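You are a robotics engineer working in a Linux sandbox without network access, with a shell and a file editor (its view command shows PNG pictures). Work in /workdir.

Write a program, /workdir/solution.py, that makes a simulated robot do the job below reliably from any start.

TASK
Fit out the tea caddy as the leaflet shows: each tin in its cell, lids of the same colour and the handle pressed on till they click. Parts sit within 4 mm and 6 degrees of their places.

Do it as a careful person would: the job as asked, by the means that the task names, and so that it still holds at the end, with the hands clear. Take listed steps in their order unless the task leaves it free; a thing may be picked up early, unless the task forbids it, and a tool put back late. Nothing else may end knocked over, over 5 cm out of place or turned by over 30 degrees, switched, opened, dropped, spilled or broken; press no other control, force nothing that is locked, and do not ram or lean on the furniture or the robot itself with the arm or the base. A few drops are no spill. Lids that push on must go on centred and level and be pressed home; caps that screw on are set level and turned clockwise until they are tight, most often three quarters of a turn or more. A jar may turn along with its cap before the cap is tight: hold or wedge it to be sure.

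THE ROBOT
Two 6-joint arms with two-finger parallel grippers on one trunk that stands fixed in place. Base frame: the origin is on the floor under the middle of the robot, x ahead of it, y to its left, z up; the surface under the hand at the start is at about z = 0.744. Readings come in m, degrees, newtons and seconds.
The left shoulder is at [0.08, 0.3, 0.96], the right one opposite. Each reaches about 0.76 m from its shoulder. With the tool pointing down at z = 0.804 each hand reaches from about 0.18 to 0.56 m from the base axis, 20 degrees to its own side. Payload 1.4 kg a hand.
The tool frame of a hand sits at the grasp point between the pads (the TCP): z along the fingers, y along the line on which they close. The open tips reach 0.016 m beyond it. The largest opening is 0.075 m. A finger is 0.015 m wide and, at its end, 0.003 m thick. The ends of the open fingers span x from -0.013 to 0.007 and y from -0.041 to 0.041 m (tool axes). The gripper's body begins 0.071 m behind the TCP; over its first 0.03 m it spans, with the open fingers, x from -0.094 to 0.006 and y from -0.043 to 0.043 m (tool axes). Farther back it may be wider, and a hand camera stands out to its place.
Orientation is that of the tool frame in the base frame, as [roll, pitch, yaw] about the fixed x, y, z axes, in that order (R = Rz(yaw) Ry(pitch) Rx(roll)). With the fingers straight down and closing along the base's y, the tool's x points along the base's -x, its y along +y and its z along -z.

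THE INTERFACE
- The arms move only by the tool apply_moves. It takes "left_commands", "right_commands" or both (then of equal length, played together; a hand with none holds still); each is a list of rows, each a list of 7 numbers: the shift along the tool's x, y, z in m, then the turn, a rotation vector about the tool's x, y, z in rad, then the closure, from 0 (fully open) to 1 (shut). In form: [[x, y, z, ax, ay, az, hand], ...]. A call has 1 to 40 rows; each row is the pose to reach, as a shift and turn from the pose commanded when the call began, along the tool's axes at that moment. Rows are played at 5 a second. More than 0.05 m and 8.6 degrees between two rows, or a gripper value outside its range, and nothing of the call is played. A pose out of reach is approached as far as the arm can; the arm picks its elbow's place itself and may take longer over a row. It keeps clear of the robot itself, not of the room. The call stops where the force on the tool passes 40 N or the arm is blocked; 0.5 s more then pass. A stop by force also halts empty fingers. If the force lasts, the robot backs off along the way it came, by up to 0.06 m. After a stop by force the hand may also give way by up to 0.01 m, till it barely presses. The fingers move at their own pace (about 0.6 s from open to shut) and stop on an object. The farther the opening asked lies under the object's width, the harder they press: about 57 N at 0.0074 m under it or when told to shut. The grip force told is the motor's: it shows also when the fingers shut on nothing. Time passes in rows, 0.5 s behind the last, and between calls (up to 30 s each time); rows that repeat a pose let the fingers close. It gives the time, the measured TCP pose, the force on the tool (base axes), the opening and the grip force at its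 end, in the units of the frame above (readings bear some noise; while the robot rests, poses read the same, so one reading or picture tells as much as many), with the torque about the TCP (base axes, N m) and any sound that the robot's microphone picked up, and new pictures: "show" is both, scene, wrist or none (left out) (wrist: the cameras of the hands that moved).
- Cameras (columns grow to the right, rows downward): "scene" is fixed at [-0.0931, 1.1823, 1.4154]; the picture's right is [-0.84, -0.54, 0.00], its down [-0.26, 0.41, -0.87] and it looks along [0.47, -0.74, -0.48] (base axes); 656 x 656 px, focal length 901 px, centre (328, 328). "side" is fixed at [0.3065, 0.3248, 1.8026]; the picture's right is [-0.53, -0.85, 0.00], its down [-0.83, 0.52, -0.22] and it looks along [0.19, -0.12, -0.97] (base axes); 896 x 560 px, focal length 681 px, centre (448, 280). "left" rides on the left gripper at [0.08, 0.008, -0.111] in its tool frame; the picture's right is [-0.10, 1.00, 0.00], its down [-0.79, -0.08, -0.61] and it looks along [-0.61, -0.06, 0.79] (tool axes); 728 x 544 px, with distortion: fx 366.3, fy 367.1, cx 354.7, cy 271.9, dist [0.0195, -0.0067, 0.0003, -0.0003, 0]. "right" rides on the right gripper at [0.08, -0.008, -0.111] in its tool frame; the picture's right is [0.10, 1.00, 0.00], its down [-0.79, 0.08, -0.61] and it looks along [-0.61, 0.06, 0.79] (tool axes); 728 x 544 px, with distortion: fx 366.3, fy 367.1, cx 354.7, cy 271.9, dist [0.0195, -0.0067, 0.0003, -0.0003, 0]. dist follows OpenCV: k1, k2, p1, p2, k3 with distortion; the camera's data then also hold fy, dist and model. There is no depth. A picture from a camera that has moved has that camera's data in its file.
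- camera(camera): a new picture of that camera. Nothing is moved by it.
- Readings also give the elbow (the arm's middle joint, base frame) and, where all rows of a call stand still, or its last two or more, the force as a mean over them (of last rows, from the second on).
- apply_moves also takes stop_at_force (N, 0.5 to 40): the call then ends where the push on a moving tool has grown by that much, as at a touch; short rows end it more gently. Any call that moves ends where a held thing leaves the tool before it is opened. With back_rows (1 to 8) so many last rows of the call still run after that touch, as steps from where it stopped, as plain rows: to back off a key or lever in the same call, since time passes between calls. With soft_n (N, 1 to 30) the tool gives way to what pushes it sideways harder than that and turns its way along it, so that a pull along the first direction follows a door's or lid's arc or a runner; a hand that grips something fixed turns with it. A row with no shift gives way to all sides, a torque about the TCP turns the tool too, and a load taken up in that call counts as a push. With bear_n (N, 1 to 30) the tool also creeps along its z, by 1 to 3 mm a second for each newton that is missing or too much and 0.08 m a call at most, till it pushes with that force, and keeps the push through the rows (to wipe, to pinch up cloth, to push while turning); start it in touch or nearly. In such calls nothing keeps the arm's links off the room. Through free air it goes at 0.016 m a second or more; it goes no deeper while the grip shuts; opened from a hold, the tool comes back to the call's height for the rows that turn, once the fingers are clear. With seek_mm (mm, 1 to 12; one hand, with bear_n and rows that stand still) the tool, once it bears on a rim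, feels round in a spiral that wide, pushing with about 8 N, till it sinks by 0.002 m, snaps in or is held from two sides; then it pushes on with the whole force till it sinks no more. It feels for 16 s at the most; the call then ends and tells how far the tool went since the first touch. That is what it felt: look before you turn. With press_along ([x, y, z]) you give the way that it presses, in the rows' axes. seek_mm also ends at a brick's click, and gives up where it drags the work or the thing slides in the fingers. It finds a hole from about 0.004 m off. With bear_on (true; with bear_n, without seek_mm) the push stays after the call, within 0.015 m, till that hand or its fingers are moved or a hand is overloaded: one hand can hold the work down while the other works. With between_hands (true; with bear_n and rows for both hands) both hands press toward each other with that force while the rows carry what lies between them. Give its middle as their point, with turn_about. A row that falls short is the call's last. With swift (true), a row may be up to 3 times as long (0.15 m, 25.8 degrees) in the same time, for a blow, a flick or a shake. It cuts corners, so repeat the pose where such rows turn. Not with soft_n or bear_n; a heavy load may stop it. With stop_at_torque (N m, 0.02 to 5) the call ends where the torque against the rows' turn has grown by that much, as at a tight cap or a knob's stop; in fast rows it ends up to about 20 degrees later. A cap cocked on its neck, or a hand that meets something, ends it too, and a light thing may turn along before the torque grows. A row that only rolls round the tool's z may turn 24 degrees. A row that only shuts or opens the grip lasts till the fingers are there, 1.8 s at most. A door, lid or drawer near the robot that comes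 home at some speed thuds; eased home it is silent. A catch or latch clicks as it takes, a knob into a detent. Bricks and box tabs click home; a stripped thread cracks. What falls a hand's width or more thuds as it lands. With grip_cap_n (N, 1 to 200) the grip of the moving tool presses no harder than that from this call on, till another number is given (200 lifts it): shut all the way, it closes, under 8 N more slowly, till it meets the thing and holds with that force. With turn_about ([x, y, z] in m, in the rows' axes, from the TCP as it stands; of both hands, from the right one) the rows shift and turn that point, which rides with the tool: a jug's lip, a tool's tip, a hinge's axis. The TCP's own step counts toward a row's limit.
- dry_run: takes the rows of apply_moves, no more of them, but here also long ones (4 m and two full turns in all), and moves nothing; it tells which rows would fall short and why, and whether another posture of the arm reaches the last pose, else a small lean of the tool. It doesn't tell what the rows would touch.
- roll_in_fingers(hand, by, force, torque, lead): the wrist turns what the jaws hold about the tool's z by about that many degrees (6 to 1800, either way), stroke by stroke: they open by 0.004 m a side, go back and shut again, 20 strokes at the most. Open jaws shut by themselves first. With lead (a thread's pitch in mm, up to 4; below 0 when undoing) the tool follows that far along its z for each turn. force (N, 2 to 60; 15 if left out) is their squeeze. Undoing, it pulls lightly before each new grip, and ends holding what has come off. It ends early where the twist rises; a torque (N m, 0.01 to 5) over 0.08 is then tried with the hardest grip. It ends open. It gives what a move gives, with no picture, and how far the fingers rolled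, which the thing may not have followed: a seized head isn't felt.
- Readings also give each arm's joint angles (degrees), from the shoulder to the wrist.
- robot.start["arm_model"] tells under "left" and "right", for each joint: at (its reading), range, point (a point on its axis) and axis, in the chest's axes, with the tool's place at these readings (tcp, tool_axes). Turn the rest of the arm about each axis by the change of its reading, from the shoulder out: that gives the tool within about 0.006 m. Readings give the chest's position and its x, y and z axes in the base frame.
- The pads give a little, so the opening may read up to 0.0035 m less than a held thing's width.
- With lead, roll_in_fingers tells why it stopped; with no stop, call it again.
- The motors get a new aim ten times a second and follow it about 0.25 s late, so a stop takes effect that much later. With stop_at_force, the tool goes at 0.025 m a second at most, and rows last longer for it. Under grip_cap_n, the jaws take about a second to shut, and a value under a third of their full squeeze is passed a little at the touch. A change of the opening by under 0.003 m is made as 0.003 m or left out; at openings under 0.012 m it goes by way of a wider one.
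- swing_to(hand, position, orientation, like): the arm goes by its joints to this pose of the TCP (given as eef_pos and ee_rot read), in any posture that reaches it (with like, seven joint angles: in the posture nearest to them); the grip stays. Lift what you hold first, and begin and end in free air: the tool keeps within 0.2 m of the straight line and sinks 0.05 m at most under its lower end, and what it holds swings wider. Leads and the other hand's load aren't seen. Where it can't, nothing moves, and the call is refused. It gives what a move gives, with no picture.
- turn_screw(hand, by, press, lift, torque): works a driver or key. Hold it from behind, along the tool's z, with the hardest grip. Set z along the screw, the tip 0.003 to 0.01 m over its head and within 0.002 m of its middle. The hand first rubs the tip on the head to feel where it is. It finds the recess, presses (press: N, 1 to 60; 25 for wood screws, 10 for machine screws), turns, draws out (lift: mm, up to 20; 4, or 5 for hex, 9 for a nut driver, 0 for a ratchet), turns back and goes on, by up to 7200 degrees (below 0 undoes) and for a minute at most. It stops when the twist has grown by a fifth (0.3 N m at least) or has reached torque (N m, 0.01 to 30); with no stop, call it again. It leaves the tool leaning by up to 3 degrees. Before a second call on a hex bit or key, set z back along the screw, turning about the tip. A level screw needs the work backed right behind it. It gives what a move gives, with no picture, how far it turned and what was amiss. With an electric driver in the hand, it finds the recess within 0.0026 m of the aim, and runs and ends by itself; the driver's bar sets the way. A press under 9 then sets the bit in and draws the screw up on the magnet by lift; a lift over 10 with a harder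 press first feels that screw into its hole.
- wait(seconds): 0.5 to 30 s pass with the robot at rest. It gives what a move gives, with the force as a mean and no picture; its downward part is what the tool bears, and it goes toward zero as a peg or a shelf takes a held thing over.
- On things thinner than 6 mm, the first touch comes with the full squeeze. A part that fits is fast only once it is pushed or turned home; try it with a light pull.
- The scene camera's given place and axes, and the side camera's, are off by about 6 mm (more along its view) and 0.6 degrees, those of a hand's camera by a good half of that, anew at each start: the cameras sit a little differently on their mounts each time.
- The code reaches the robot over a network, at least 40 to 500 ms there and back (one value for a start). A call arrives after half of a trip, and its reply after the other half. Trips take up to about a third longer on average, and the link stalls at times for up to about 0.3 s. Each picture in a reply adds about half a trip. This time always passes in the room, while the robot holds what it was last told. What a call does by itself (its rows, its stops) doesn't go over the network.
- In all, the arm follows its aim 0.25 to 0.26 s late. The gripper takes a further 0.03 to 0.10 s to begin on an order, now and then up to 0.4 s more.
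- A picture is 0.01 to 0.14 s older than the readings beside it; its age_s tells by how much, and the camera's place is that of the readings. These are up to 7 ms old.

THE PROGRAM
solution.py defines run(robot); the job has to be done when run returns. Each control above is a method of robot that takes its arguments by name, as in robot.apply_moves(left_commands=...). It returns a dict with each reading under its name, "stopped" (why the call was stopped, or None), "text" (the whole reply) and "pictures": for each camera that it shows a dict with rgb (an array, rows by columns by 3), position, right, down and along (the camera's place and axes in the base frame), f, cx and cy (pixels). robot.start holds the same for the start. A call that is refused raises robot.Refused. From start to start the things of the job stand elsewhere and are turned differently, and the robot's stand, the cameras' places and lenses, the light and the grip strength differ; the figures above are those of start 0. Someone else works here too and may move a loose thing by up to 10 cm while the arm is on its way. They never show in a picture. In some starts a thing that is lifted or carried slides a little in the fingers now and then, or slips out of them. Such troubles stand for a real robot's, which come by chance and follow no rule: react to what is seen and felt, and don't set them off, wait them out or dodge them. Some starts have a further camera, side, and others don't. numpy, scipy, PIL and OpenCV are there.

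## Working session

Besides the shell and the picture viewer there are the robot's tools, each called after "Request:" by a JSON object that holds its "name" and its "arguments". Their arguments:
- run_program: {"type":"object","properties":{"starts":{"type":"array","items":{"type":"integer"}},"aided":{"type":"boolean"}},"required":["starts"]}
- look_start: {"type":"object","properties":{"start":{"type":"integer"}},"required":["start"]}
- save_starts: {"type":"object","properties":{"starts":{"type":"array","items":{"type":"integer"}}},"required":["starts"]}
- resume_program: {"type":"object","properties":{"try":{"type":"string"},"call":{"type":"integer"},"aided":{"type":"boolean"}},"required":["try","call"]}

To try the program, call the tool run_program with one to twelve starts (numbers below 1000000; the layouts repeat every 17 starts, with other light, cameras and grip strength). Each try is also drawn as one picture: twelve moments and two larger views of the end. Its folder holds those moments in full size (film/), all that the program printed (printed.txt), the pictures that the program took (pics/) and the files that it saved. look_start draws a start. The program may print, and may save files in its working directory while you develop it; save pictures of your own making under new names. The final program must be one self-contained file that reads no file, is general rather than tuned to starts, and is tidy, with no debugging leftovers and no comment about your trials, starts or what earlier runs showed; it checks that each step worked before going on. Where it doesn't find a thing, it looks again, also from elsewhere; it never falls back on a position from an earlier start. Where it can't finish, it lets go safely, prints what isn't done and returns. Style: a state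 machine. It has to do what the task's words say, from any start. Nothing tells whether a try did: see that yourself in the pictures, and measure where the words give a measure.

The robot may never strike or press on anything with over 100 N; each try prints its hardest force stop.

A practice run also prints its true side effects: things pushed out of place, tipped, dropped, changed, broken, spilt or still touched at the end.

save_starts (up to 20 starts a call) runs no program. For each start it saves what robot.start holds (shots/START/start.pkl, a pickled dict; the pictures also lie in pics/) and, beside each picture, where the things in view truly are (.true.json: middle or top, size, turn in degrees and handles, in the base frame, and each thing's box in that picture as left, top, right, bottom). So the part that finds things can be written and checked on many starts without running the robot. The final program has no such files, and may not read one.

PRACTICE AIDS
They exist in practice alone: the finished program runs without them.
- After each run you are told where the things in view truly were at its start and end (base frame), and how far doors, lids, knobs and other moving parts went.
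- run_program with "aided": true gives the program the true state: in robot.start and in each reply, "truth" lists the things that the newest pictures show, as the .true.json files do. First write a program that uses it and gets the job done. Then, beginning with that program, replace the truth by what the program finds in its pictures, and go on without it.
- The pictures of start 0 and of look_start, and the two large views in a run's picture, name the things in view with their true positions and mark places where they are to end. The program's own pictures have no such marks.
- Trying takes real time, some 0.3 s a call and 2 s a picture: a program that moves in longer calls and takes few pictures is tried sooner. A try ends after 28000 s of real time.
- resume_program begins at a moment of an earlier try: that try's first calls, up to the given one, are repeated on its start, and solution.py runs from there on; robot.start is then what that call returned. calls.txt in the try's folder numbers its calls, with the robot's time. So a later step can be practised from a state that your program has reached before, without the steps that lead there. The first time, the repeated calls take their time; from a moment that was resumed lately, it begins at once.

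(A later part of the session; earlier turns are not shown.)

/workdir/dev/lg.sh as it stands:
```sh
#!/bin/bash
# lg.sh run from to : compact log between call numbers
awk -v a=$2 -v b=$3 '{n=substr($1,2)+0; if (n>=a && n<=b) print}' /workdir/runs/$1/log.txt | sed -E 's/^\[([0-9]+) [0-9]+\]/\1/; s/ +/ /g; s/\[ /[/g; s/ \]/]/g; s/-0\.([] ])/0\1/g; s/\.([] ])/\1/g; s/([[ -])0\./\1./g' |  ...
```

```bash
cd /workdir; cat src/j_job.py
```

```text
# ---------------------------------------------------------------- the job

SURVEY = ((0, 0, 220, 40, 0, -5, 0), (32, 42, 260, 50, -15, 8, 8), (-10, 10, 300, 40, 25, 15, -10),
          (-42, -32, 260, 50, 15, 8, -8))
SEARCH_PLACES = ((700, 0), (700, 300), (700, -300), (550, 600), (450, 0), (400, 300), (400, -300), (500, -600))
SEARCH_AREA = drum((50, 15), (150, 15))
PECKS = np.array([(0, 0), (0, 0), (0, 1), (0, -1), (1.5, 0.5), (-1.5, -0.5),
                  (1.2, -1.3), (-1.2, 1.3), (0.6, 2), (-0.6, -2)])
HOVER, ENTERED, STRIDE, STROKE = 4.5, 3.2, 12.0, 28.0
NUDGES = ((3, -1.5), (6, 1.6))
PRESSES = (6, 13, 19, 25, 31)
WIGGLE = np.array([(1, 0), (0, 1), (-1, 0), (0, -1)] * 2 + [(0, 0)])
ALONG_PADS = np.array([1, 0, 1, 0, 1, 0])
NARROW = 8.0
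MOST_TRIES, MOST_SETBACKS, MOST_MOVES = 3, 20, 70


class State(Enum):
    """Each state's value names the method of Job that does its work and returns the next state."""
    SURVEY = "survey"
    CHOOSE = "choose"
    SEARCH = "search"
    REACH = "reach"
    GRIP = "grip"
    SLIDE = "slide"
    LIFT = "lift"
    CARRY = "carry"
    TOW = "tow"
    ENTER = "enter"
    LOWER = "lower"
    PRESS = "press"
    RELEASE = "release"
    CHECK = "check"
    RECOVER = "recover"
    RETRY = "retry"
    SET_DOWN = "set_down"
    RETRIEVE = "retrieve"
    FINISH = "finish"
    DONE = "done"


class Job:
    def __init__(self, robot):
        self.robot, self.arms = robot, Arms(robot)
        self.world, self.ground = self.arms.world, Ground()
        self.lookout, self.planner = Lookout(self.world), Planner(self.world, self.ground)
        self.strategy = Strategy(self.planner)
        self.todo, self.given_up = [name for step in STEPS for name in step], []
        self.lenses, self.bystanders, self.watching = {}, {}, []
        self.move = self.origin = self.clear_height = self.rack_home = self.front = None
        self.moves = self.setbacks = self.tries = 0

    def run(self):
        state = State.SURVEY
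        while state is not State.DONE:
            try:
                state = getattr(self, state.value)()
            except (Setback, self.robot.Refused) as trouble:
                print(f"{state.name}: {trouble}")
                self.setbacks += 1
                state = State.DONE if state is State.FINISH else State.RECOVER
        left = self.given_up + self.todo
        print("Not done: " + ", ".join(left) if left else "The caddy is fitted out.")

    # ---- looking

    def study(self, pictures, wanted=(), mapping=False):
        seen = set()
        for picture in pictures:
            seen.update(self.lookout.study(picture, set(wanted) - seen))
            self.lenses[picture.hand] = picture
            if mapping:
                self.ground.study(self.world, picture)
        for picture, hand in product(pictures, HANDS):
            seen.update(self.lookout.confirm(picture, self.world.riders(hand))[0])
        self.lookout.sightings.update({name: self.lookout.sightings[name] or 1 for name in seen})
        return seen

    def look(self, *hands, show="wrist", **options):
        return self.study(self.arms.pictures(hands, show), **options)

    def aim_camera(self, hand, points, axis, postures=()):
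        """Brings an empty hand to where its camera sees the points, clear of these postures of the other arm."""
        view = self.planner.viewpoint(hand, self.lenses[hand], points, axis, [*postures, self.arms.joints(OTHER[hand])])
        if view is not None:
            self.arms.set_opening(hand, NARROW)
            with suppress(Setback):
                self.travel(hand, view)

    def look_at(self, points, wanted, axis=(0, 0, 1)):
        hand = min((hand for hand in HANDS if not self.planner.load(hand)),
                   key=lambda hand: norm(points.mean(0) - SHOULDER[hand]))
        if not self.planner.load(OTHER[hand]):
            self.rest(OTHER[hand])
        self.aim_camera(hand, points, axis)
        return self.look(hand, OTHER[hand], show="both", wanted=wanted)

    def watch_from_aside(self):
        """Lets the free hand's camera watch the seat too, for a lean that the holding hand's own can't see."""
        hand, (length, width, _) = self.move.hand, SHAPES[self.move.name].high
        foot = grid(np.linspace(-1.05, 1.05, 9) * length, (-width - 5.5, width + 5.5), (1, 25))
        postures = [self.world.joints_for(hand, self.over_seat(height)) for height in (self.move.handling.lift, 0)]
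        self.aim_camera(OTHER[hand], carry(self.seat_pose() @ shift(z=self.move.seat.depth), foot),
                        self.over_seat(0)[:3, 1], postures)
        self.watching = [OTHER[hand], hand]

    def missing(self):
        racked = set(RACKED) - set(self.strategy.loose())
        needed = ["caddy", *("rack" if name in racked else name for name in self.todo)]
        return [name for name in needed if not self.lookout.sightings[name]]

    def find(self, name):
        """Looks for a thing where it was last, from above and from the sides, and then all over the table."""
        views = [(place, (0, 0, 1)) for place in SEARCH_PLACES]
        if name in self.world.bodies:
            last = upright(self.world.pose(name))
            views[:0] = [(last[:2, 3], last[:3, axis]) for axis in (2, 1, 2, 0, 1)]
        return any(name in self.look_at(carry(self.world.pose("table") @ shift(*place), SEARCH_AREA), [name], axis)
                   for place, axis in views * 2)

    def look_from_aside(self, points, wanted):
        hand = OTHER[self.move.hand]
        posture = self.arms.joints(hand)
        self.aim_camera(hand, points, (0, 0, 1))
        seen = self.look(hand, OTHER[hand], show="both", wanted=wanted)
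        self.travel(hand, posture)
        return seen

    def look_before_taking(self):
        """Makes sure that the thing is still there: it shows, or else what it stands in or bears."""
        name, hand = self.move.name, self.move.hand
        holder = self.world.bodies[name].parent
        signs = {name, holder, *self.world.riders(name)}
        seen = (signs & self.look(hand, wanted=signs)
                or signs & self.look_from_aside(carry(self.world.pose(name), SHAPES[name].spots), signs))
        if not seen and self.world.match(self.lenses[hand], name).share > 0.3:
            self.lookout.sightings[name if holder == "table" else holder] = 0
            raise Setback(f"the {name} isn't where it was")

    def note_bystanders(self):
        involved = self.move.name, self.world.bodies[self.move.name].parent
        self.bystanders = {name: self.world.pose(name) for name in self.world.riders("table") if name not in involved}

    def disturbed(self):
        """Whether one of the other things has been moved meanwhile; those that have gone missing are looked for."""
        noted = self.bystanders
        for name, pose in noted.items():
            if not self.lookout.sightings[name]:
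                self.look_from_aside(pose[:3, 3] + SEARCH_AREA, [name])
        self.note_bystanders()
        return not all(alike(pose, self.world.pose(name), 25, 180) for name, pose in noted.items())

    # ---- moving

    def travel(self, hand, goal):
        if np.abs(goal - self.arms.joints(hand)).max() > 2.5 * DEG:
            opening = max(self.arms.opening(hand), (1 - self.arms.closure[hand]) * WIDE_OPEN)
            self.arms.follow({hand: self.planner.route(hand, goal, opening)}, 0.55 if self.planner.load(hand) else 1)

    def rest(self, hand):
        self.travel(hand, REST[hand])

    def withdraw(self):
        """Takes the hand straight up from among the things."""
        if self.clear_height:
            height, self.clear_height = self.clear_height - self.world.pose(self.move.hand)[2, 3], None
            self.arms.rise(self.move.hand, height)

    def let_go(self):
        hand, handling = self.move.hand, self.move.handling
        self.arms.work_fingers(hand, max(self.arms.opening(hand), handling.parting))
        if handling.backing and self.clear_height:
            backed = self.world.pose(hand) @ shift(z=-handling.backing)
            self.clear_height = max(self.clear_height, backed[2, 3] + handling.lift)
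            with suppress(OutOfReach):
                self.arms.go(hand, backed)
        self.withdraw()

    def over_thing(self, height):
        return shift(z=height) @ self.world.pose(self.move.name) @ self.move.grip

    def over_seat(self, height, offset=(0, 0)):
        """The tool's pose that holds the thing so high over its seat."""
        return shift(z=height) @ self.seat_pose() @ shift(*offset) @ inv(self.world.bodies[self.move.name].pose)

    def seat_pose(self):
        return self.world.pose(self.move.seat.parent) @ self.move.seat.pose

    def misfit(self):
        """Where the ends of the thing's foot are, from their places in the seat."""
        shape = SHAPES[self.move.name]
        ends = np.array([(shape.low[0], 0, 0), (shape.high[0], 0, 0)]) * (not shape.rings)
        return carry(inv(self.seat_pose()) @ self.world.pose(self.move.name), ends) - ends

    def off_centre(self):
        return norm(self.misfit()[:, :2], axis=1).max()

    def holding(self):
        hand = self.move.hand
        return self.arms.opening(hand) > self.move.handling.width / 3 and self.arms.reply[hand + "_grasp_force"] > 4

    def check_grip(self):
        if not self.holding():
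            raise Setback(f"the {self.move.name} has slipped out")

    def allow_slip(self, distance, angle):
        pads = adjoint(inv(self.world.bodies[self.move.name].pose) @ shift(*PAD_POINT))
        slip = spread(distance, 0.08 * distance, distance, 0.15 * distance, angle, 0.12 * distance)
        self.world.loosen(self.move.name, pads @ slip @ pads.T)

    def hangs_lower(self, amount):
        """An early touch tells that the thing hangs lower in the fingers than it seemed."""
        body = self.world.bodies[self.move.name]
        body.pose = body.pose @ shift(z=-min(amount, 4))
        self.allow_slip(2, 2.5)

    def allow_nudge(self, name, amount):
        """Contact may have moved this thing and whatever it stands in."""
        while name != "table":
            body = self.world.bodies[name]
            self.world.loosen(name, level(body.pose, amount ** 2 * spread(1, 1, yaw=0.4)))
            name = body.parent

    def assume_in(self, seat):
        doubt = spread(0.6 * seat.play, 0.6 * seat.play) + SEATED
        self.world.put(self.move.name, seat.parent, seat.pose, level(seat.pose, doubt))
        self.allow_nudge(seat.parent, 1)

    def hover(self, offset):
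        """Steers the thing by sight to just over the mouth of its seat."""
        seat = self.move.seat
        for _ in range(4):
            if not self.arms.settle(self.move.hand, self.over_seat(seat.depth, offset), seat.play / 2, HOVER):
                return
            self.check_grip()
            self.allow_slip(0.3, 0.4)
            self.look(*self.watching)

    def sound(self):
        """After a touch, the heights of the thing's ends over its seat."""
        self.check_grip()
        self.allow_slip(0.3, 2.5)
        self.allow_nudge(self.move.seat.parent, 0.7)
        self.look(*self.watching)
        return self.misfit()[:, 2]

    def bear(self, force, wiggle):
        foot = self.world.bodies[self.move.name].pose[:3, 3]
        forces = np.c_[wiggle * WIGGLE, np.full(len(WIGGLE), -force)]
        self.arms.push(self.move.hand, foot, *forces, drive=BRACED_WRIST if wiggle else 1)

    def resting_places(self):
        """Where the hand can put its load down: a racked part where it came from, or else on a free spot."""
        name = self.move.name
        spots = [] if name in DIVIDERS else self.strategy.spots(name, keep_off=feet(name, self.seat_pose()))
        return [self.origin] * (name in RACKED) + [spot for spot, _ in spots]

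    def head_for(self, *seats):
        move = self.strategy.redirected(self.move, seats)
        if not move:
            self.tries = max(self.tries, MOST_TRIES)
            raise Setback(f"the hand can't bring the {self.move.name} to its seat")
        self.move = move
        return State.CARRY

    def give_up(self, name):
        """Leaves out a part and all that needs it; one that is gone is no longer in the way."""
        if name in self.world.riders("table") and not self.lookout.sightings[name]:
            self.world.put(name, None, np.eye(4), spread())
        self.given_up += [part for part in self.todo
                          if name in (part, self.strategy.seats[part].parent, "caddy", "rack", *DIVIDERS)] or [name]
        self.todo = [part for part in self.todo if part not in self.given_up]
        return State.FINISH if name == "caddy" else State.CHOOSE

    # ---- the states

    def survey(self):
        taken = self.robot.start["pictures"]
        self.study([Picture(name, taken[name]) for name in (*FIXED_CAMERAS, *HANDS) if name in taken], mapping=True)
        for hand in HANDS:
            self.arms.set_opening(hand, NARROW)
        for left_bearing, right_bearing, *posture in SURVEY:
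            self.arms.follow({hand: between(self.arms.joints(hand), stand_by(hand, bearing, *posture))
                              for hand, bearing in zip(HANDS, (left_bearing, right_bearing))})
            self.look(*HANDS, mapping=True)
        self.ground.finish(self.world)
        return State.CHOOSE

    def choose(self):
        self.moves += 1
        if self.moves > MOST_MOVES or self.setbacks > MOST_SETBACKS:
            return State.FINISH
        votes = self.lookout.label_votes
        if not self.front and TINS[0] in self.todo[:1] and abs(votes) > 0.8:
            self.front = np.sign(votes)
            self.strategy.seats = leaflet(self.front)
        if self.missing() or not self.front and TINS[0] in self.todo[:1]:
            return State.SEARCH
        if not self.todo:
            self.move = self.rack_home is not None and self.strategy.restoring("rack", self.rack_home)
            return State.REACH if self.move else State.FINISH
        self.move = self.strategy.next_move(self.todo)
        return State.REACH if self.move else self.give_up(self.todo[0])

    def search(self):
        if self.missing():
            name = self.missing()[0]
            return State.CHOOSE if self.find(name) else self.give_up(name)
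        caddy, votes = self.world.pose("caddy"), self.lookout.label_votes
        for side in SIDES:
            self.look_at(carry(caddy, LABEL * (1, side, 1)), ["caddy"], caddy[:3, 1])
        if abs(self.lookout.label_votes) <= abs(votes):
            raise Setback("the caddy's label can't be seen")
        return State.CHOOSE

    def reach(self):
        hand, handling = self.move.hand, self.move.handling
        self.note_bystanders()
        self.rest(OTHER[hand])
        self.arms.regain(hand)
        self.arms.set_opening(hand, handling.opening)
        for _ in range(3):
            planned = self.over_thing(handling.lift)
            self.travel(hand, self.world.joints_for(hand, planned))
            self.look_before_taking()
            if self.disturbed():
                return State.CHOOSE
            if alike(planned, self.over_thing(handling.lift), 8, 4):
                return State.GRIP
            cost = self.planner.pose_costs(hand, self.over_thing(0)[None], handling.opening, handling.lift)
            if not (alike(planned, self.over_thing(handling.lift), 30, 10) and np.isfinite(cost[0])):
                break
        self.planner.failures[hand].append(shift(z=-handling.lift) @ planned)
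        return State.CHOOSE

    def grip(self):
        name, hand, handling = self.move.name, self.move.hand, self.move.handling
        self.clear_height = self.over_thing(handling.lift)[2, 3]
        self.arms.settle(hand, self.over_thing(0.6 * handling.lift), 2)
        if not handling.width:
            self.arms.go(hand, self.over_thing(-0.4 * handling.press))
            return State.SLIDE
        self.arms.go(hand, self.over_thing(0), 0.2)
        self.arms.settle(hand, self.over_thing(0), 1.5)
        self.arms.work_fingers(hand, handling.squeeze)
        if not self.holding() or self.arms.opening(hand) > handling.width + 3:
            raise Setback(f"the fingers missed the {name}")
        return State.SLIDE if handling.slides else State.LIFT

    def slide(self):
        name, hand, world = self.move.name, self.move.hand, self.world
        if name == "rack" and self.rack_home is None:
            self.rack_home = world.bodies[name].pose
        start = world.pose(name)
        grip, motion = inv(start) @ world.pose(hand), to_vector(inv(start) @ self.seat_pose())
        force = 2 * unit(rotate(start, motion[:3])) - (0, 0, self.move.handling.press)
        try:
            self.arms.push(hand, FINGER_END[0], force * (0, 0, 1))
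            for share in (*np.linspace(0, 1, 2 + int(norm(motion[:3]) / 20))[1:], 1):
                tool = start @ to_pose(share * motion) @ grip
                self.arms.go(hand, tool, 0.2, effort=(FINGER_END[0], force))
                lag = (carry(tool, FINGER_END) - carry(world.pose(hand), FINGER_END))[0]
                force += 0.1 * lag * (1, 1, 0)
                if norm(force[:2]) > 12:
                    raise Setback(f"the {name} doesn't slide")
        finally:
            moved = inv(world.pose("table")) @ world.pose(hand) @ inv(grip)
            world.put(name, "table", shift(*moved[:2, 3]) @ turn("z", heading(moved)), spread(8, 8, yaw=4))
        return State.RELEASE

    def lift(self):
        name, hand, body = self.move.name, self.move.hand, self.world.bodies[self.move.name]
        self.origin, self.tries, self.arms.clicks = Seat(body.parent, body.pose), 0, 0
        if body.parent == "rack":
            self.origin = Seat("rack", upright(body.pose), RACK_TOP - RACK_FLOOR, 0.8)
        missed_by = to_vector(inv(self.world.pose(hand)) @ self.over_thing(0))
        self.allow_nudge(body.parent, 2)
        self.world.put(name, hand, to_pose(missed_by * ALONG_PADS) @ inv(self.move.hold), spread())
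        self.allow_slip(2, 2.5)
        self.withdraw()
        self.check_grip()
        return State.CARRY

    def carry(self):
        name, hand, seat, lift = self.move.name, self.move.hand, self.move.seat, self.move.handling.lift
        planned = self.over_seat(lift)
        self.rest(OTHER[hand])
        self.travel(hand, self.world.joints_for(hand, planned))
        self.check_grip()
        self.watching = [hand]
        if name in RACKED or seat.depth and (self.move.handling is RIGHTING or self.tries):
            self.watch_from_aside()
        seen = self.look(*self.watching, wanted=["caddy"] * (seat.parent != "table"))
        if seat.parent != "table" and not {"caddy", seat.parent} & seen:
            self.find("caddy")
        if not self.disturbed() and alike(planned, self.over_seat(lift), 15, 8):
            return State.TOW if name == "handle" and seat.parent in TINS else State.ENTER
        return self.head_for(seat)

    def tow(self):
        """Sets the handle's far foot behind a tin and pulls it nearer stroke by stroke; then the handle goes back."""
        hand, tin, strategy = self.move.hand, self.move.seat.parent, self.strategy
        self.clear_height = self.world.pose("table")[2, 3] + GRIP_HEIGHT + TIN_HEIGHT + 25
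        self.arms.settle(hand, self.over_seat(self.move.handling.lift), 3)
        self.look(*self.watching)
        while strategy.way_left(tin, strategy.middle(tin)) > STROKE / 2 and (seat := strategy.next_stroke(self.move)):
            self.move.seat, middle = seat, strategy.middle(tin)
            pull = unit((middle - (self.seat_pose() @ FAR_FOOT)[:3, 3]) * (1, 1, 0))
            self.arms.go(hand, self.over_seat(0), 0.2)
            self.arms.settle(hand, self.over_seat(0), 3)
            self.arms.go(hand, shift(*(LEG_GAP + STROKE) * pull) @ self.over_seat(0), 0.12)
            self.world.bodies[tin].pose = shift(*STROKE * pull) @ self.world.bodies[tin].pose
            self.allow_nudge(tin, STROKE / 3)
            self.check_grip()
            self.allow_slip(1, 2.5)
            if tin not in self.look(*self.watching, wanted=[tin]) or (strategy.middle(tin) - middle) @ pull < 5:
                raise Setback(f"the {tin} doesn't come along")
            if abs(np.cross(strategy.middle(tin) - middle, pull)[2]) > 35:
                break
        self.withdraw()
        return self.head_for(*self.resting_places())

    def enter(self):
        hand, seat = self.move.hand, self.move.seat
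        self.arms.clicks, self.clear_height = 0, self.over_seat(self.move.handling.lift)[2, 3]
        if not seat.depth:
            self.arms.settle(hand, self.over_seat(0), seat.play / 2.5, HOVER)
            self.arms.dip(hand, 2 * HOVER)
            if (self.world.pose(self.move.name) - self.seat_pose())[2, 3] > 1.5 * HOVER:
                self.tries = max(self.tries, MOST_TRIES)
                raise Setback(f"the {self.move.name} doesn't get down to the table")
            return State.RELEASE
        self.arms.settle(hand, self.over_seat(seat.depth + 10), 3)
        drift = np.zeros(2)
        for peck in PECKS if OTHER[hand] in self.watching else PECKS[:4]:
            self.hover((peck * (1, 1 + self.tries / 2) + drift) * seat.play)
            self.arms.dip(hand, self.misfit()[:, 2].mean() - seat.depth + 7)
            heights = self.sound()
            for force, sunk in NUDGES:
                if sunk < seat.depth - heights.max() < ENTERED and self.off_centre() < seat.play + 0.9:
                    self.bear(force, 1.5)
                    heights = self.sound()
            if heights.max() < seat.depth - ENTERED or self.arms.clicks:
                return State.LOWER
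            if heights.min() < seat.depth - ENTERED:
                drift[0] = drift[0] / 2 + 0.7 * np.sign(heights[0] - heights[1])
            if heights.min() > seat.depth + 2 * seat.play:
                self.hangs_lower(heights.min() - seat.depth)
            self.arms.rise(hand, seat.depth + HOVER - min(heights.min(), seat.depth))
        raise Setback(f"the {self.move.name} doesn't go in")

    def lower(self):
        hand, seat = self.move.hand, self.move.seat
        height, force, home = self.misfit()[:, 2].max(), 0, 7 if seat.clicks else 2 + 2 * seat.play
        while height > home and not self.arms.clicks:
            if force:
                self.bear(force, 2)
            else:
                self.arms.go(hand, self.over_seat(max(height - STRIDE, -4)), 0.12)
            heights = self.sound()
            force = 0 if heights.max() < max(height - 3, home) else 2 + 1.5 * force
            height = heights.max()
            if force > (20 if np.ptp(heights) < 5 else 3):
                raise Setback(f"the {self.move.name} is stuck")
        return State.PRESS

    def press(self):
        if not self.move.seat.clicks:
            self.bear(4, 0.7)
            return State.RELEASE
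        for force in PRESSES:
            with suppress(OutOfReach):
                self.bear(force, 0)
            if self.arms.clicks:
                return State.RELEASE
        raise Setback(f"the {self.move.name} doesn't click")

    def release(self):
        self.arms.relax(self.move.hand)
        if self.planner.load(self.move.hand):
            self.check_grip()
            self.assume_in(self.move.seat)
        self.let_go()
        return State.CHECK

    def check(self):
        name, hand = self.move.name, self.move.hand
        if name not in self.look(hand, OTHER[hand], wanted=[name]) and not self.find(name):
            return self.give_up(name)
        if self.move.seat.parent not in ("table", "rack"):
            self.todo.remove(name)
        return State.CHOOSE

    def recover(self):
        if self.setbacks > MOST_SETBACKS + 2 * MOST_TRIES:
            return State.FINISH
        if not self.move:
            return State.CHOOSE
        if self.planner.load(self.move.hand):
            if not self.holding():
                return State.RETRIEVE
            if self.move.seat.clicks and self.arms.clicks:
                return State.RELEASE
            return State.RETRY if self.tries < 2 * MOST_TRIES else State.SET_DOWN
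        self.planner.failures[self.move.hand].append(self.over_thing(0))
        self.let_go()
        return State.CHOOSE

    def retry(self):
        """Tries the seat again; after some tries, the thing is put down to be taken anew."""
        self.planner.failures[self.move.hand].append(self.over_seat(0))
        self.tries += 1
        self.allow_slip(4, 3)
        self.withdraw()
        seats = [self.move.seat] if self.tries < MOST_TRIES else self.resting_places()
        self.move = self.strategy.redirected(self.move, seats) or self.move
        return State.CARRY

    def set_down(self):
        """Lowers a load that has nowhere to go onto whatever is below it."""
        hand = self.move.hand
        room = hand_clearance(self.world, hand, *self.world.stance[hand], load=self.move.name)[0]
        self.clear_height = self.world.pose(hand)[2, 3] + self.move.handling.lift
        with suppress(Setback):
            self.arms.dip(hand, max(room, 1))
        return State.RETRIEVE

    def retrieve(self):
        """Looks for a thing that has slipped out, beginning where it has most likely come down."""
        name, seat = self.move.name, self.move.seat
        seated = seat.depth and not seat.clicks and self.off_centre() < 2 * seat.play
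        below = Seat("table", shift(*self.world.pose(name)[:2, 3]))
        self.assume_in(seat if seated else self.origin if name in RACKED else below)
        if name == "handle" and not seated:
            self.world.attach(name, "table")
        self.lookout.sightings[name] = 0
        self.let_go()
        if seated:
            return State.CHECK
        if not self.find(name):
            return self.give_up(name)
        if alike(self.world.relation(self.origin.parent, name)[0], self.origin.pose, 12, 180):
            self.world.attach(name, "table" if self.strategy.toppled(name) else self.origin.parent)
        return State.CHOOSE

    def finish(self):
        for hand in HANDS:
            if self.planner.load(hand):
                self.set_down()
                self.world.attach(self.move.name, "table")
                self.let_go()
        for hand in HANDS:
            self.rest(hand)
        self.look(*HANDS, show="both")
        return State.DONE


def run(robot):
    Job(robot).run()
```

```bash
cd /workdir; cat dev/st.py; for s in 222 183 184; do echo == $s; grep -n -i -E "move |setback|trouble|Not done" runs/064_start$s/log.txt | sed -E 's/ +/ /g' | cut -c1-150 | tail -48; done | head -130
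```

```text
"""helpers: strategy/planner from a logged world; top view drawing"""
import sys; sys.path.insert(0,'/workdir/dev')
from rv import *
def state(run,n):
    run=full(run);e=next(e for e in log(run)[n::-1] if 'world' in e);w,L=rebuild(e['world']);G=Ground()
    G.views,G.votes=pickle.load(open(f'/workdir/runs/{run}/map.pkl','rb'));w0,_=rebuild(next(e for e in log(run)[8:] if 'world' in e)['world']);G.finish(w0)
    w.take_stance({h:(read_joints(log(run)[n]['r'],h),round(log(run)[n]['r'][h+'_width']*1e3,1)) for h in HANDS})
    P=Planner(w,G);return w,G,P,Strategy(P)
def top(w,G,z=0.9):
    im=np.full((int(700*z),int(1100*z),3),255,np.uint8);px=lambda p:np.c_[(550-p[:,1])*z,(900-p[:,0])*z].astype(np.int32)
    for c,r,h in zip(px(G.cells),G.reaches.ravel(),G.heights.ravel()):
        if r or h: cv2.circle(im,tuple(c),4,(200,200,255) if h else (225,225,225),-1)
    col=dict(green=(0,160,0),red=(0,0,220),yellow=(0,200,220),blue=(220,80,0),orange=(0,130,255),purple=(160,0,160))
    for n in SHAPES:
        if n in w.bodies:
            pts=px(carry(w.pose(n),np.vstack(SHAPES[n].solids)));cv2.drawContours(im,[cv2.convexHull(pts)],0,col.get(n.split()[0],(0,0,0)),-1 if 'tin' in n else 2)
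    return im
== 222
7:[8 24] == MOVE green lid right -> table cost 4.7 tilt 1 from [ 461. -137.] to [ 380. -240.]
28:[25 77] == MOVE red lid left -> table cost 4.8 tilt 24 from [554. 4.] to [540. 140.]
51:[49 144] == MOVE blue tin left -> table cost 1.8 tilt 20 from [466. -40.] to [580. 210.]
72:[69 198] == MOVE caddy right -> table cost 0.6 tilt 30 from [ 625. -121.] to [444. -42.]
99:[93 255] == MOVE long divider right -> caddy cost 3.2 tilt 16 from [ 496. -376.] to [444. -42.]
137:[134 360] == MOVE first short divider right -> caddy cost 1.6 tilt 3 from [ 448. -360.] to [461. -19.]
173:[171 455] == MOVE second short divider right -> caddy cost 1.5 tilt 3 from [ 411. -347.] to [425. -67.]
213:[209 557] == MOVE red tin left -> caddy cost 1.0 tilt 32 from [653. 246.] to [466. -61.]
245:[234 623] == MOVE handle right -> table cost 1.6 tilt 15 from [ 525. -385.] to [ 550. -200.]
267:[253 683] == MOVE handle left -> yellow tin cost 3.8 tilt 60 from [ 549. -200.] to [709. 27.]
304:[292 812] == MOVE yellow tin left -> caddy cost 2.6 tilt 56 from [701. 30.] to [ 432. -106.]
340:[323 890] == MOVE blue tin left -> table cost 1.0 tilt 20 from [582. 211.] to [610. 260.]
363:[343 944] == MOVE handle left -> orange tin cost 4.6 tilt 60 from [696. -68.] to [797. 127.]
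410:[393 1108] == MOVE orange tin left -> table cost 3.7 tilt 56 from [734. 143.] to [560. 70.]
436:[423 1200] == MOVE orange tin right -> table cost 1.8 tilt 38 from [562. 70.] to [ 550. -130.]
457:[441 1249] == MOVE handle left -> green tin cost 5.8 tilt 62 from [699. -44.] to [883. 25.]
531:[514 1485] == MOVE green tin left -> caddy cost 2.3 tilt 56 from [703. 38.] to [481. -12.]
566:[549 1583] == MOVE blue tin left -> caddy cost 0.7 tilt 20 from [609. 259.] to [431. 21.]
598:[576 1653] == MOVE orange tin right -> caddy cost 1.2 tilt 14 from [ 549. -129.] to [398. -29.]
630:[600 1714] == MOVE purple tin right -> caddy cost 1.6 tilt 44 from [ 707. -214.] to [366. -78.]
664:[628 1781] == MOVE green lid right -> green tin cost 3.0 tilt 6 from [ 381. -238.] to [480. -8.]
695:[655 1856] == MOVE red lid left -> red tin cost 3.3 tilt 19 from [542. 144.] to [447. -59.]
725:[676 1914] == MOVE blue lid right -> blue tin cost 2.7 tilt 6 from [ 288. -345.] to [428. 23.]
759:[707 1997] == MOVE yellow lid right -> yellow tin cost 3.6 tilt 34 from [ 364. -162.] to [ 417. -112.]
790:[728 2047] == MOVE orange lid right -> orange tin cost 2.9 tilt 4 from [ 304. -247.] to [398. -30.]
820:[749 2099] == MOVE purple lid left -> purple tin cost 3.6 tilt 34 from [649. 115.] to [369. -77.]
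852:[775 2174] PRINT Not done: handle
== 183
7:[8 21] == MOVE caddy left -> table cost 0.2 tilt 10 from [519. 63.] to [479. 23.]
27:[25 61] == MOVE yellow lid right -> table cost 4.5 tilt 1 from [ 498. -256.] to [ 380. -320.]
48:[43 108] == MOVE rack right -> table cost 1.0 tilt 20 from [ 665. -230.] to [ 538. -251.]
70:[62 146] == MOVE rack right -> table cost 0.9 tilt 15 from [ 556. -249.] to [ 536. -252.]
87:[76 174] == MOVE long divider right -> caddy cost 3.3 tilt 21 from [ 547. -250.] to [477. 21.]
121:[106 249] == MOVE first short divider right -> caddy cost 1.9 tilt 20 from [ 499. -258.] to [474. -8.]
160:[145 343] == MOVE second short divider right -> caddy cost 2.1 tilt 20 from [ 461. -266.] to [474. 50.]
199:[191 458] == MOVE green tin left -> caddy cost 0.3 tilt 2 from [340. 371.] to [503. 78.]
231:[215 510] == MOVE red tin left -> caddy cost 1.0 tilt 32 from [623. 453.] to [500. 18.]
265:[240 564] == MOVE yellow tin left -> caddy cost 0.8 tilt 26 from [555. 253.] to [498. -41.]
301:[271 630] == MOVE blue tin left -> caddy cost 0.3 tilt 2 from [422. 265.] to [443. 80.]
335:[297 682] == MOVE orange tin left -> caddy cost 0.4 tilt 4 from [540. 418.] to [441. 21.]
371:[327 753] == MOVE purple tin left -> caddy cost 1.6 tilt 38 from [673. 189.] to [439. -38.]
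403:[350 804] == MOVE green lid left -> green tin cost 2.9 tilt 11 from [368. -34.] to [501. 79.]
435:[375 868] == MOVE red lid left -> red tin cost 3.4 tilt 29 from [378. 78.] to [499. 20.]
466:[400 924] == MOVE yellow lid right -> yellow tin cost 3.0 tilt 14 from [ 381. -321.] to [496. -38.]
469:[404 934] == MOVE yellow lid right -> yellow tin cost 2.9 tilt 14 from [ 426. -400.] to [496. -38.]
501:[430 992] == MOVE blue lid left -> blue tin cost 3.2 tilt 14 from [ 395. -113.] to [442. 80.]
531:[457 1058] == MOVE purple lid left -> purple tin cost 3.0 tilt 14 from [334. 227.] to [437. -36.]
561:[477 1100] == MOVE handle right -> table cost 1.5 tilt 3 from [ 578. -245.] to [ 370. -230.]
583:[504 1166] == MOVE orange lid right -> table cost 10.3 tilt 70 from [ 796. -206.] to [ 680. -150.]
631:[599 1443] == MOVE handle right -> caddy cost 0.6 tilt 25 from [ 370. -230.] to [470. 21.]
669:[643 1555] == MOVE rack right -> table cost 3.0 tilt 20 from [ 539. -250.] to [ 665. -229.]
693:[665 1601] PRINT Not done: orange lid
== 184
7:[8 22] == MOVE blue lid right -> table cost 6.0 tilt 19 from [545. -47.] to [ 360. -100.]
28:[25 74] == MOVE blue tin left -> table cost 3.2 tilt 26 from [599. 207.] to [390. 40.]
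49:[43 121] == MOVE purple tin left -> table cost 2.5 tilt 32 from [528. 85.] to [ 470. -130.]
70:[61 164] == MOVE green tin left -> table cost 2.1 tilt 2 from [442. 259.] to [430. 270.]
91:[80 213] == MOVE caddy left -> table cost 9.0 tilt 50 from [726. 171.] to [526. 29.]
121:[107 274] == MOVE long divider right -> caddy cost 6.3 tilt 26 from [ 567. -250.] to [527. 31.]
157:[148 384] == MOVE first short divider right -> caddy cost 2.6 tilt 35 from [ 529. -228.] to [525. 56.]
194:[188 483] == MOVE second short divider right -> caddy cost 2.2 tilt 25 from [ 494. -205.] to [515. -3.]
233:[231 595] == MOVE green tin left -> caddy cost 0.7 tilt 26 from [430. 270.] to [556. 80.]
267:[260 662] == MOVE red tin left -> caddy cost 1.0 tilt 32 from [587. 377.] to [546. 21.]
299:[283 714] == MOVE yellow tin left -> caddy cost 1.2 tilt 38 from [471. 336.] to [538. -37.]
331:[308 773] == MOVE blue tin left -> caddy cost 0.4 tilt 14 from [388. 40.] to [496. 89.]
371:[376 1018] == MOVE orange tin left -> caddy cost 2.3 tilt 50 from [736. 365.] to [488. 30.]
405:[404 1088] == MOVE purple tin right -> caddy cost 1.6 tilt 20 from [ 471. -130.] to [479. -28.]
437:[428 1146] == MOVE green lid left -> green tin cost 3.9 tilt 39 from [ 379. -247.] to [554. 81.]
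467:[450 1202] == MOVE red lid left -> red tin cost 3.7 tilt 34 from [434. 92.] to [543. 24.]
497:[472 1257] == MOVE yellow lid right -> yellow tin cost 3.7 tilt 34 from [416. -30.] to [534. -32.]
527:[493 1308] == MOVE purple lid right -> purple tin cost 2.9 tilt 14 from [ 400. -157.] to [475. -29.]
557:[513 1353] == MOVE caddy left -> table cost 1.8 tilt 30 from [514. 27.] to [474. 187.]
583:[535 1402] == MOVE caddy left -> table cost 2.7 tilt 30 from [476. 186.] to [516. 306.]
607:[554 1440] == MOVE caddy left -> table cost 3.4 tilt 30 from [513. 304.] to [453. 164.]
632:[573 1479] == MOVE caddy left -> table cost 1.8 tilt 30 from [455. 166.] to [495. 266.]
655:[590 1513] == MOVE caddy left -> table cost 3.3 tilt 40 from [494. 267.] to [454. 167.]
678:[610 1555] == MOVE caddy left -> table cost 1.8 tilt 30 from [456. 167.] to [496. 267.]
701:[628 1591] == MOVE caddy left -> table cost 3.4 tilt 40 from [494. 266.] to [454. 166.]
724:[647 1630] == MOVE caddy left -> table cost 1.8 tilt 30 from [457. 167.] to [497. 267.]
747:[665 1667] == MOVE caddy left -> table cost 3.3 tilt 40 from [496. 266.] to [456. 166.]
770:[683 1704] == MOVE caddy left -> table cost 1.8 tilt 30 from [456. 166.] to [496. 266.]
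793:[701 1740] == MOVE caddy left -> table cost 3.4 tilt 40 from [495. 264.] to [455. 164.]
816:[719 1777] == MOVE caddy left -> table cost 1.8 tilt 30 from [457. 163.] to [497. 263.]
839:[738 1815] == MOVE caddy left -> table cost 3.3 tilt 40 from [495. 263.] to [455. 163.]
862:[757 1855] == MOVE caddy left -> table cost 1.8 tilt 30 from [457. 164.] to [497. 264.]
885:[778 1899] == MOVE caddy left -> table cost 3.8 tilt 40 from [494. 263.] to [474. 203.]
906:[794 1931] == MOVE caddy left -> table cost 1.8 tilt 30 from [478. 204.] to [518. 304.]
929:[812 1967] == MOVE caddy left -> table cost 2.2 tilt 30 from [517. 303.] to [477. 223.]
951:[828 2000] == MOVE caddy left -> table cost 7.7 tilt 30 from [479. 223.] to [519. 323.]
974:[846 2036] == MOVE handle right -> table cost 2.2 tilt 20 from [ 593. -271.] to [470. -90.]
995:[868 2093] == MOVE orange lid right -> table cost 17.5 tilt 52 from [ 720. -254.] to [ 660. -300.]
1014:[885 2136] == MOVE orange lid right -> table cost 5.7 tilt 34 from [ 656. -295.] to [420. -20.]
1035:[900 2173] == MOVE orange lid left -> orange tin cost 2.9 tilt 1 from [420. -20.] to [488. 322.]
1070:[928 2246] == MOVE handle right -> table cost 1.0 tilt 20 from [470. -90.] to [500. -20.]
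1093:[949 2300] PRINT Not done: blue tin, blue lid, handle
```

```bash
cd /workdir; dev/lg.sh 064_start184 308 377 190; dev/pl.sh 064_start184 2>/dev/null | head -3; cat dev/pl.sh
```

```text
308 look lr ca ra yeT 12 [-3.1 -.6 .2] lean [.2 .1]
308 == MOVE blue tin left -> caddy cost .4 tilt 14 from [388 40] to [496 89]
308 REACH
311 look l ca ra blT 13 
311 GRIP
312 settle 1 2 [.7 -1.3 -1.8 0 .1 -.4]
313 go [.9 .1 .3 0 0 -.3] 
313 settle 0 1.50 [.9 .1 .3 0 0 -.3]
314 fingers 46 49.20 20.50
314 LIFT
315 REPLY stopped in row 10 (left hand): the held thing left the tool; the commanded pose is now the measured one ['heard: thud', 'stopped in row 10 (left hand): the held thing left the tool
316 PRINT LIFT: stopped in row 10 (left hand): the held thing left the tool; the commanded pose is now the measured one
316 RECOVER
316 RETRIEVE
317 fingers 55 55.00 .20
319 look lrs ca ra 16 
321 look lrs ca ra 17 
323 look lrs ca ra 16 
325 look lrs ca ra 16 
327 look lrs ca ra 16 
329 look lrs ca ra 16 
331 look lrs ca ra 16 
334 look rls ca ra 12 
337 look lrs ca ra 17 
339 look lrs ca ra 16 
341 look lrs ca ra 17 
344 look rls ca ra 12 
346 look rls ca ra 13 
349 look lrs ca ra 15 
351 look lrs ca ra 17 
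353 look lrs ca ra 17 
355 look lrs ca ra 17 
357 look lrs ca ra 17 
359 look lrs ca ra 16 
361 look lrs ca ra 16 
364 look rls ca ra 13 
367 look lrs ca ra 16 
369 look lrs ca ra 16 
371 look lrs ca ra 16 
374 look rls ca ra 14 
376 look rls ca ra 13 
376 == MOVE orange tin left -> caddy cost 2.3 tilt 50 from [736 365] to [488 30]
376 REACH
000lrst 003lr 005lr 008lr 011lr 017r 026r 035lr 041l 051l 060lr 063l 072l 083lr 086l 099l 106lr 109l 137lr 142r 152lr 159lr 170lr 172lr 174lr 176lr 178lr 184lr 188r 196lr 206lr 210lr 213lr 216lr 218lr 221lr 223lr 228lr 233r 240lr 244lr 251lr 258lr 261lr 263lr 265lr 268lr 270lr 275lr 279l 287l 292l 294l 297l 299l 301l 306lr 309l 316l 319l 321l 323l 325l 330lr 334l 341l 345l 348l 350l 352l 357lr 360l 369lrs 371lrs 373lrs 375lrs 377lrs 379lrs 381lrs 384lrs 387lrs 389lrs 391lrs 394lrs 396lrs 399lrs 401lrs 403lrs 405lrs 407lrs 409lrs 411lrs 414lrs 417lrs 419lrs 421lrs 424lrs 426lrs 430l 437l 441l 443l 445l 448l 450l 455lr 459r 465r 468r 470r 473r 475r 480lr 484l 491l 494l 496l 503lr 506l 514l 517l 519l 526lr 530r 536r 539r 541r 547lr 550r 557r 560r 562r 568lr 572l 591lr 593l 610lr 612l 630lr 632l 647lr 650l 668lr 671l 686lr 689l 705lr 709l 724lr 727l 742lr 745l 761lr 764l 779lr 782l 799lr 802l 818lr 821l 839lr 843l 856lr 859l 874lr 876l 890lr 892l 909lr 913r 922lr 931lr 935r 949lr 952r 958r 964lr 968l 975l 979l 981l 983l 986l 993lr 997r 1004lr 1011lr 1014lrs #!/bin/bash
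# pl.sh run : list of pictures in order
ls /workdir/runs/$1/pics | grep png | sort -n | sed 's/_left.png/l/; s/_right.png/r/; s/_scene.png/s/; s/_side.png/t/' | tr '\n' ' ' | sed -E ':a; s/\b([0-9]+)([a-z]+) \1([a-z])/\1\2\3/g; ta'
```

```bash
cd /workdir; dev/lg.sh 064_start183 504 600 150 | head -60
```

```text
504 look rl ca ra ha 10 [-.4 -.1 0 -.4 -.5 .8] lean [-.2 -.2]
504 == MOVE orange lid right -> table cost 10.3 tilt 70 from [796 -206] to [680 -150]
504 REACH
508 look r orL 1 
508 GRIP
513 settle 5 2 [-.1 .4 -2 .1 0 1]
514 go [-.4 .4 -2.3 -.2 0 0] 
514 SLIDE
515 push [0 0 -4] felt [10.2, 2.7, 2.7] 
516 go [4.2 -8.7 7.6 -.2 -.6 -1.1] 
517 go [2.9 1.6 7.3 .2 -.6 .2] 
518 go [3.7 4.9 7.1 0 -.6 .8] 
519 go [4.6 2.8 6.8 0 -.4 .4] 
520 go [2.8 -7.1 7.5 -.2 -.5 -.9] 
521 go [8.6 -2.3 17.6 -.5 -1.5 -.4] 
522 go [8.4 2.7 17.7 -.2 -1.5 .2] 
523 go [7.6 -.4 16.8 -.3 -1.4 -.5] 
523 RELEASE
524 push [0 0 0] felt [5.0, 1.6, -2.9] [-8.1 -2.1 0] lean [0 0]
525 fingers 14.20 14.20 .10
526 go [2.1 -.1 3.9 0 -.4 0] [-8.1 -2.1 0] lean [0 0]
526 CHECK
527 look rl ca 1 [-8.1 -2.1 0] lean [0 0]
530 look rls ca ra 10 [-8.1 -2.1 0] lean [0 0]
533 look rls ca ra 12 [-8.1 -2.1 0] lean [0 0]
536 look rls ca ra 10 [-8.1 -2.1 0] lean [0 0]
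539 look rls ca ra 10 [-8.1 -2.1 0] lean [0 0]
542 look rls ca ra 10 [-8.1 -2.1 0] lean [0 0]
545 look lrs ca ra 11 [-8.1 -2.1 0] lean [0 0]
547 look lrs ca ra 10 [-8.1 -2.1 0] lean [0 0]
550 look rls ca ra 10 [-8.1 -2.1 0] lean [0 0]
553 look lrs ca ra 10 [-8.1 -2.1 0] lean [0 0]
555 look lrs ca ra 12 [-8.1 -2.1 0] lean [0 0]
557 look lrs ca ra 10 [-8.1 -2.1 0] lean [0 0]
560 look rls ca ra 12 [-8.1 -2.1 0] lean [0 0]
563 look rls ca ra 10 [-8.1 -2.1 0] lean [0 0]
566 look rls ca ra 9 [-8.1 -2.1 0] lean [0 0]
569 look rls ca ra 9 [-8.1 -2.1 0] lean [0 0]
572 look rls ca ra 10 [-8.1 -2.1 0] lean [0 0]
575 look rls ca ra 9 [-8.1 -2.1 0] lean [0 0]
578 look rls ca ra 12 [-8.1 -2.1 0] lean [0 0]
581 look lrs ca ra 14 [-8.1 -2.1 0] lean [0 0]
583 look lrs ca ra 10 [-8.1 -2.1 0] lean [0 0]
586 look rls ca ra 10 [-8.1 -2.1 0] lean [0 0]
589 look lrs ca ra 10 [-8.1 -2.1 0] lean [0 0]
591 look lrs ca ra 13 [-8.1 -2.1 0] lean [0 0]
593 look lrs ca ra 8 [-8.1 -2.1 0] lean [0 0]
596 look rls ca ra 13 [-8.1 -2.1 0] lean [0 0]
599 look rls ca ra 10 [-8.1 -2.1 0] lean [0 0]
599 == MOVE handle right -> caddy cost .6 tilt 25 from [370 -230] to [470 21]
599 REACH
```

```bash
cd /workdir; dev/pl.sh 064_start183 | tr ' ' '\n' | tail -48 | tr '\n' ' '; ls runs/064_start183; cat dev/mo.py; cat dev/rv.py
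```

```text
522l 525l 527l 533lr 537r 551lr 561lr 565r 585lr 588lrs 591lrs 594lrs 597lrs 600lrs 603lrs 605lrs 608lrs 611lrs 613lrs 615lrs 618lrs 621lrs 624lrs 627lrs 630lrs 633lrs 636lrs 639lrs 641lrs 644lrs 647lrs 649lrs 651lrs 654lrs 657lrs 661r 663lrs 673lr 677lr 681lr 688lr 691lr 693lr 696lr 702lr 706r 721lr 724lrs calls.txt
film
film.png
log.pkl
log.txt
map.pkl
pics
printed.txt
solution.py
"""mo.py run name... : montage of raw pictures"""
import sys,cv2,numpy as np
run=sys.argv[1];ims=[]
for n in sys.argv[2:]:
    im=cv2.imread(f'/workdir/runs/{run}/pics/{n}.png')
    if 'left' in n or 'right' in n: im=im[::-1,::-1].copy()
    im=cv2.resize(im,(546,408) if len(sys.argv)>6 else (728,544));cv2.putText(im,n,(5,20),0,.6,(0,0,255),2);ims.append(im)
c=3 if len(ims)>4 else min(2,len(ims))
while len(ims)%c: ims.append(0*ims[0])
cv2.imwrite('/workdir/v/a.png',np.vstack([np.hstack(ims[i:i+c]) for i in range(0,len(ims),c)]))
"""rv.py run:call:cam ...  overlay after re-studying the picture from the saved state (suffix :0 = before, :n = no overlay)"""
import sys; sys.path.insert(0,'/workdir/dev')
from lib import *
import functools
@functools.lru_cache(None)
def log(run): return pickle.load(open(f'/workdir/runs/{run}/log.pkl','rb'))
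def rebuild(s):
    w=World(s['stance']);sh={n:b.shape for n,b in w.bodies.items()}
    w.bodies={n:Body(p,T.copy(),SHAPES.get(n) or sh.get(n)) for n,(p,T) in s['bodies'].items()}
    w.spans=dict(s['spans']);w.values=deepcopy(s['values']);w.covariance=s['cov'].astype(float).copy();w.slack=deepcopy(s['slack'])
    for h in HANDS: k=w.spans[h+' sag'].start; w.covariance[k,k]=w.covariance[k,k] or SAG_DOUBT[0]**2
    L=Lookout(World(s['stance']));L.world=w;L.sightings={n:int(n in w.bodies) for n in SHAPES};return w,L
def picture(run,n,c):
    d=dict(log(run)[n]['r']['pictures'][c]);k=sum(c in e['r']['pictures'] for e in log(run)[:n]);d['rgb']=cv2.imread(sorted(glob.glob(f'/workdir/runs/{run}/pics/*_{c}.png'),key=lambda f:int(f.split('/')[-1].split('_')[0]))[k])[:,:,::-1];return Picture(c,d)
CAM={'l':'left','r':'right','s':'scene','t':'side'}
def full(run): a,b=run.split('_');return '%03d_start%s'%(int(a),b.replace('start',''))
if __name__=='__main__':
    ims=[]
    for a in sys.argv[1:]:
        run,n,c,*o=a.split(':');run=full(run);n=next(e['n'] for e in log(run)[int(n):] if 'world' in e and CAM[c] in e['r']['pictures']);p=picture(run,n,CAM[c]);w,L=rebuild(log(run)[n]['world'])
        out=[]
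        for k in SHAPES:
            if k in w.bodies:
                m=w.match(p,k)
                if m.score and (not SHAPES[k].rings or w.bodies[k].parent!='table' or m.score<.6): out.append('%s %.2f/%.2f/%.0f/%.1f'%(''.join(x[:2] for x in k.split()),m.score,m.share,m.surprise,L.paint(p,k,m,1)))
        print(a,'; '.join(out).replace('0.','.'))
        if not o: L.study(p)
        im=overlay(w,p,['x'] if o==['n'] else None)
        if p.hand: im=im[::-1,::-1].copy()
        cv2.putText(im,a,(5,20),0,.6,(0,0,255),2);ims.append(im)
    cv2.imwrite('/workdir/v/a.png',mont(ims,2 if len(ims)>1 else 1,728,544) if len(ims)<5 else mont(ims,3,546,408))
```

```bash
cd /workdir; python dev/mo.py 064_start183 565_right 585_right 588_right 591_right 594_right 588_scene
```

```text
(no output)
```

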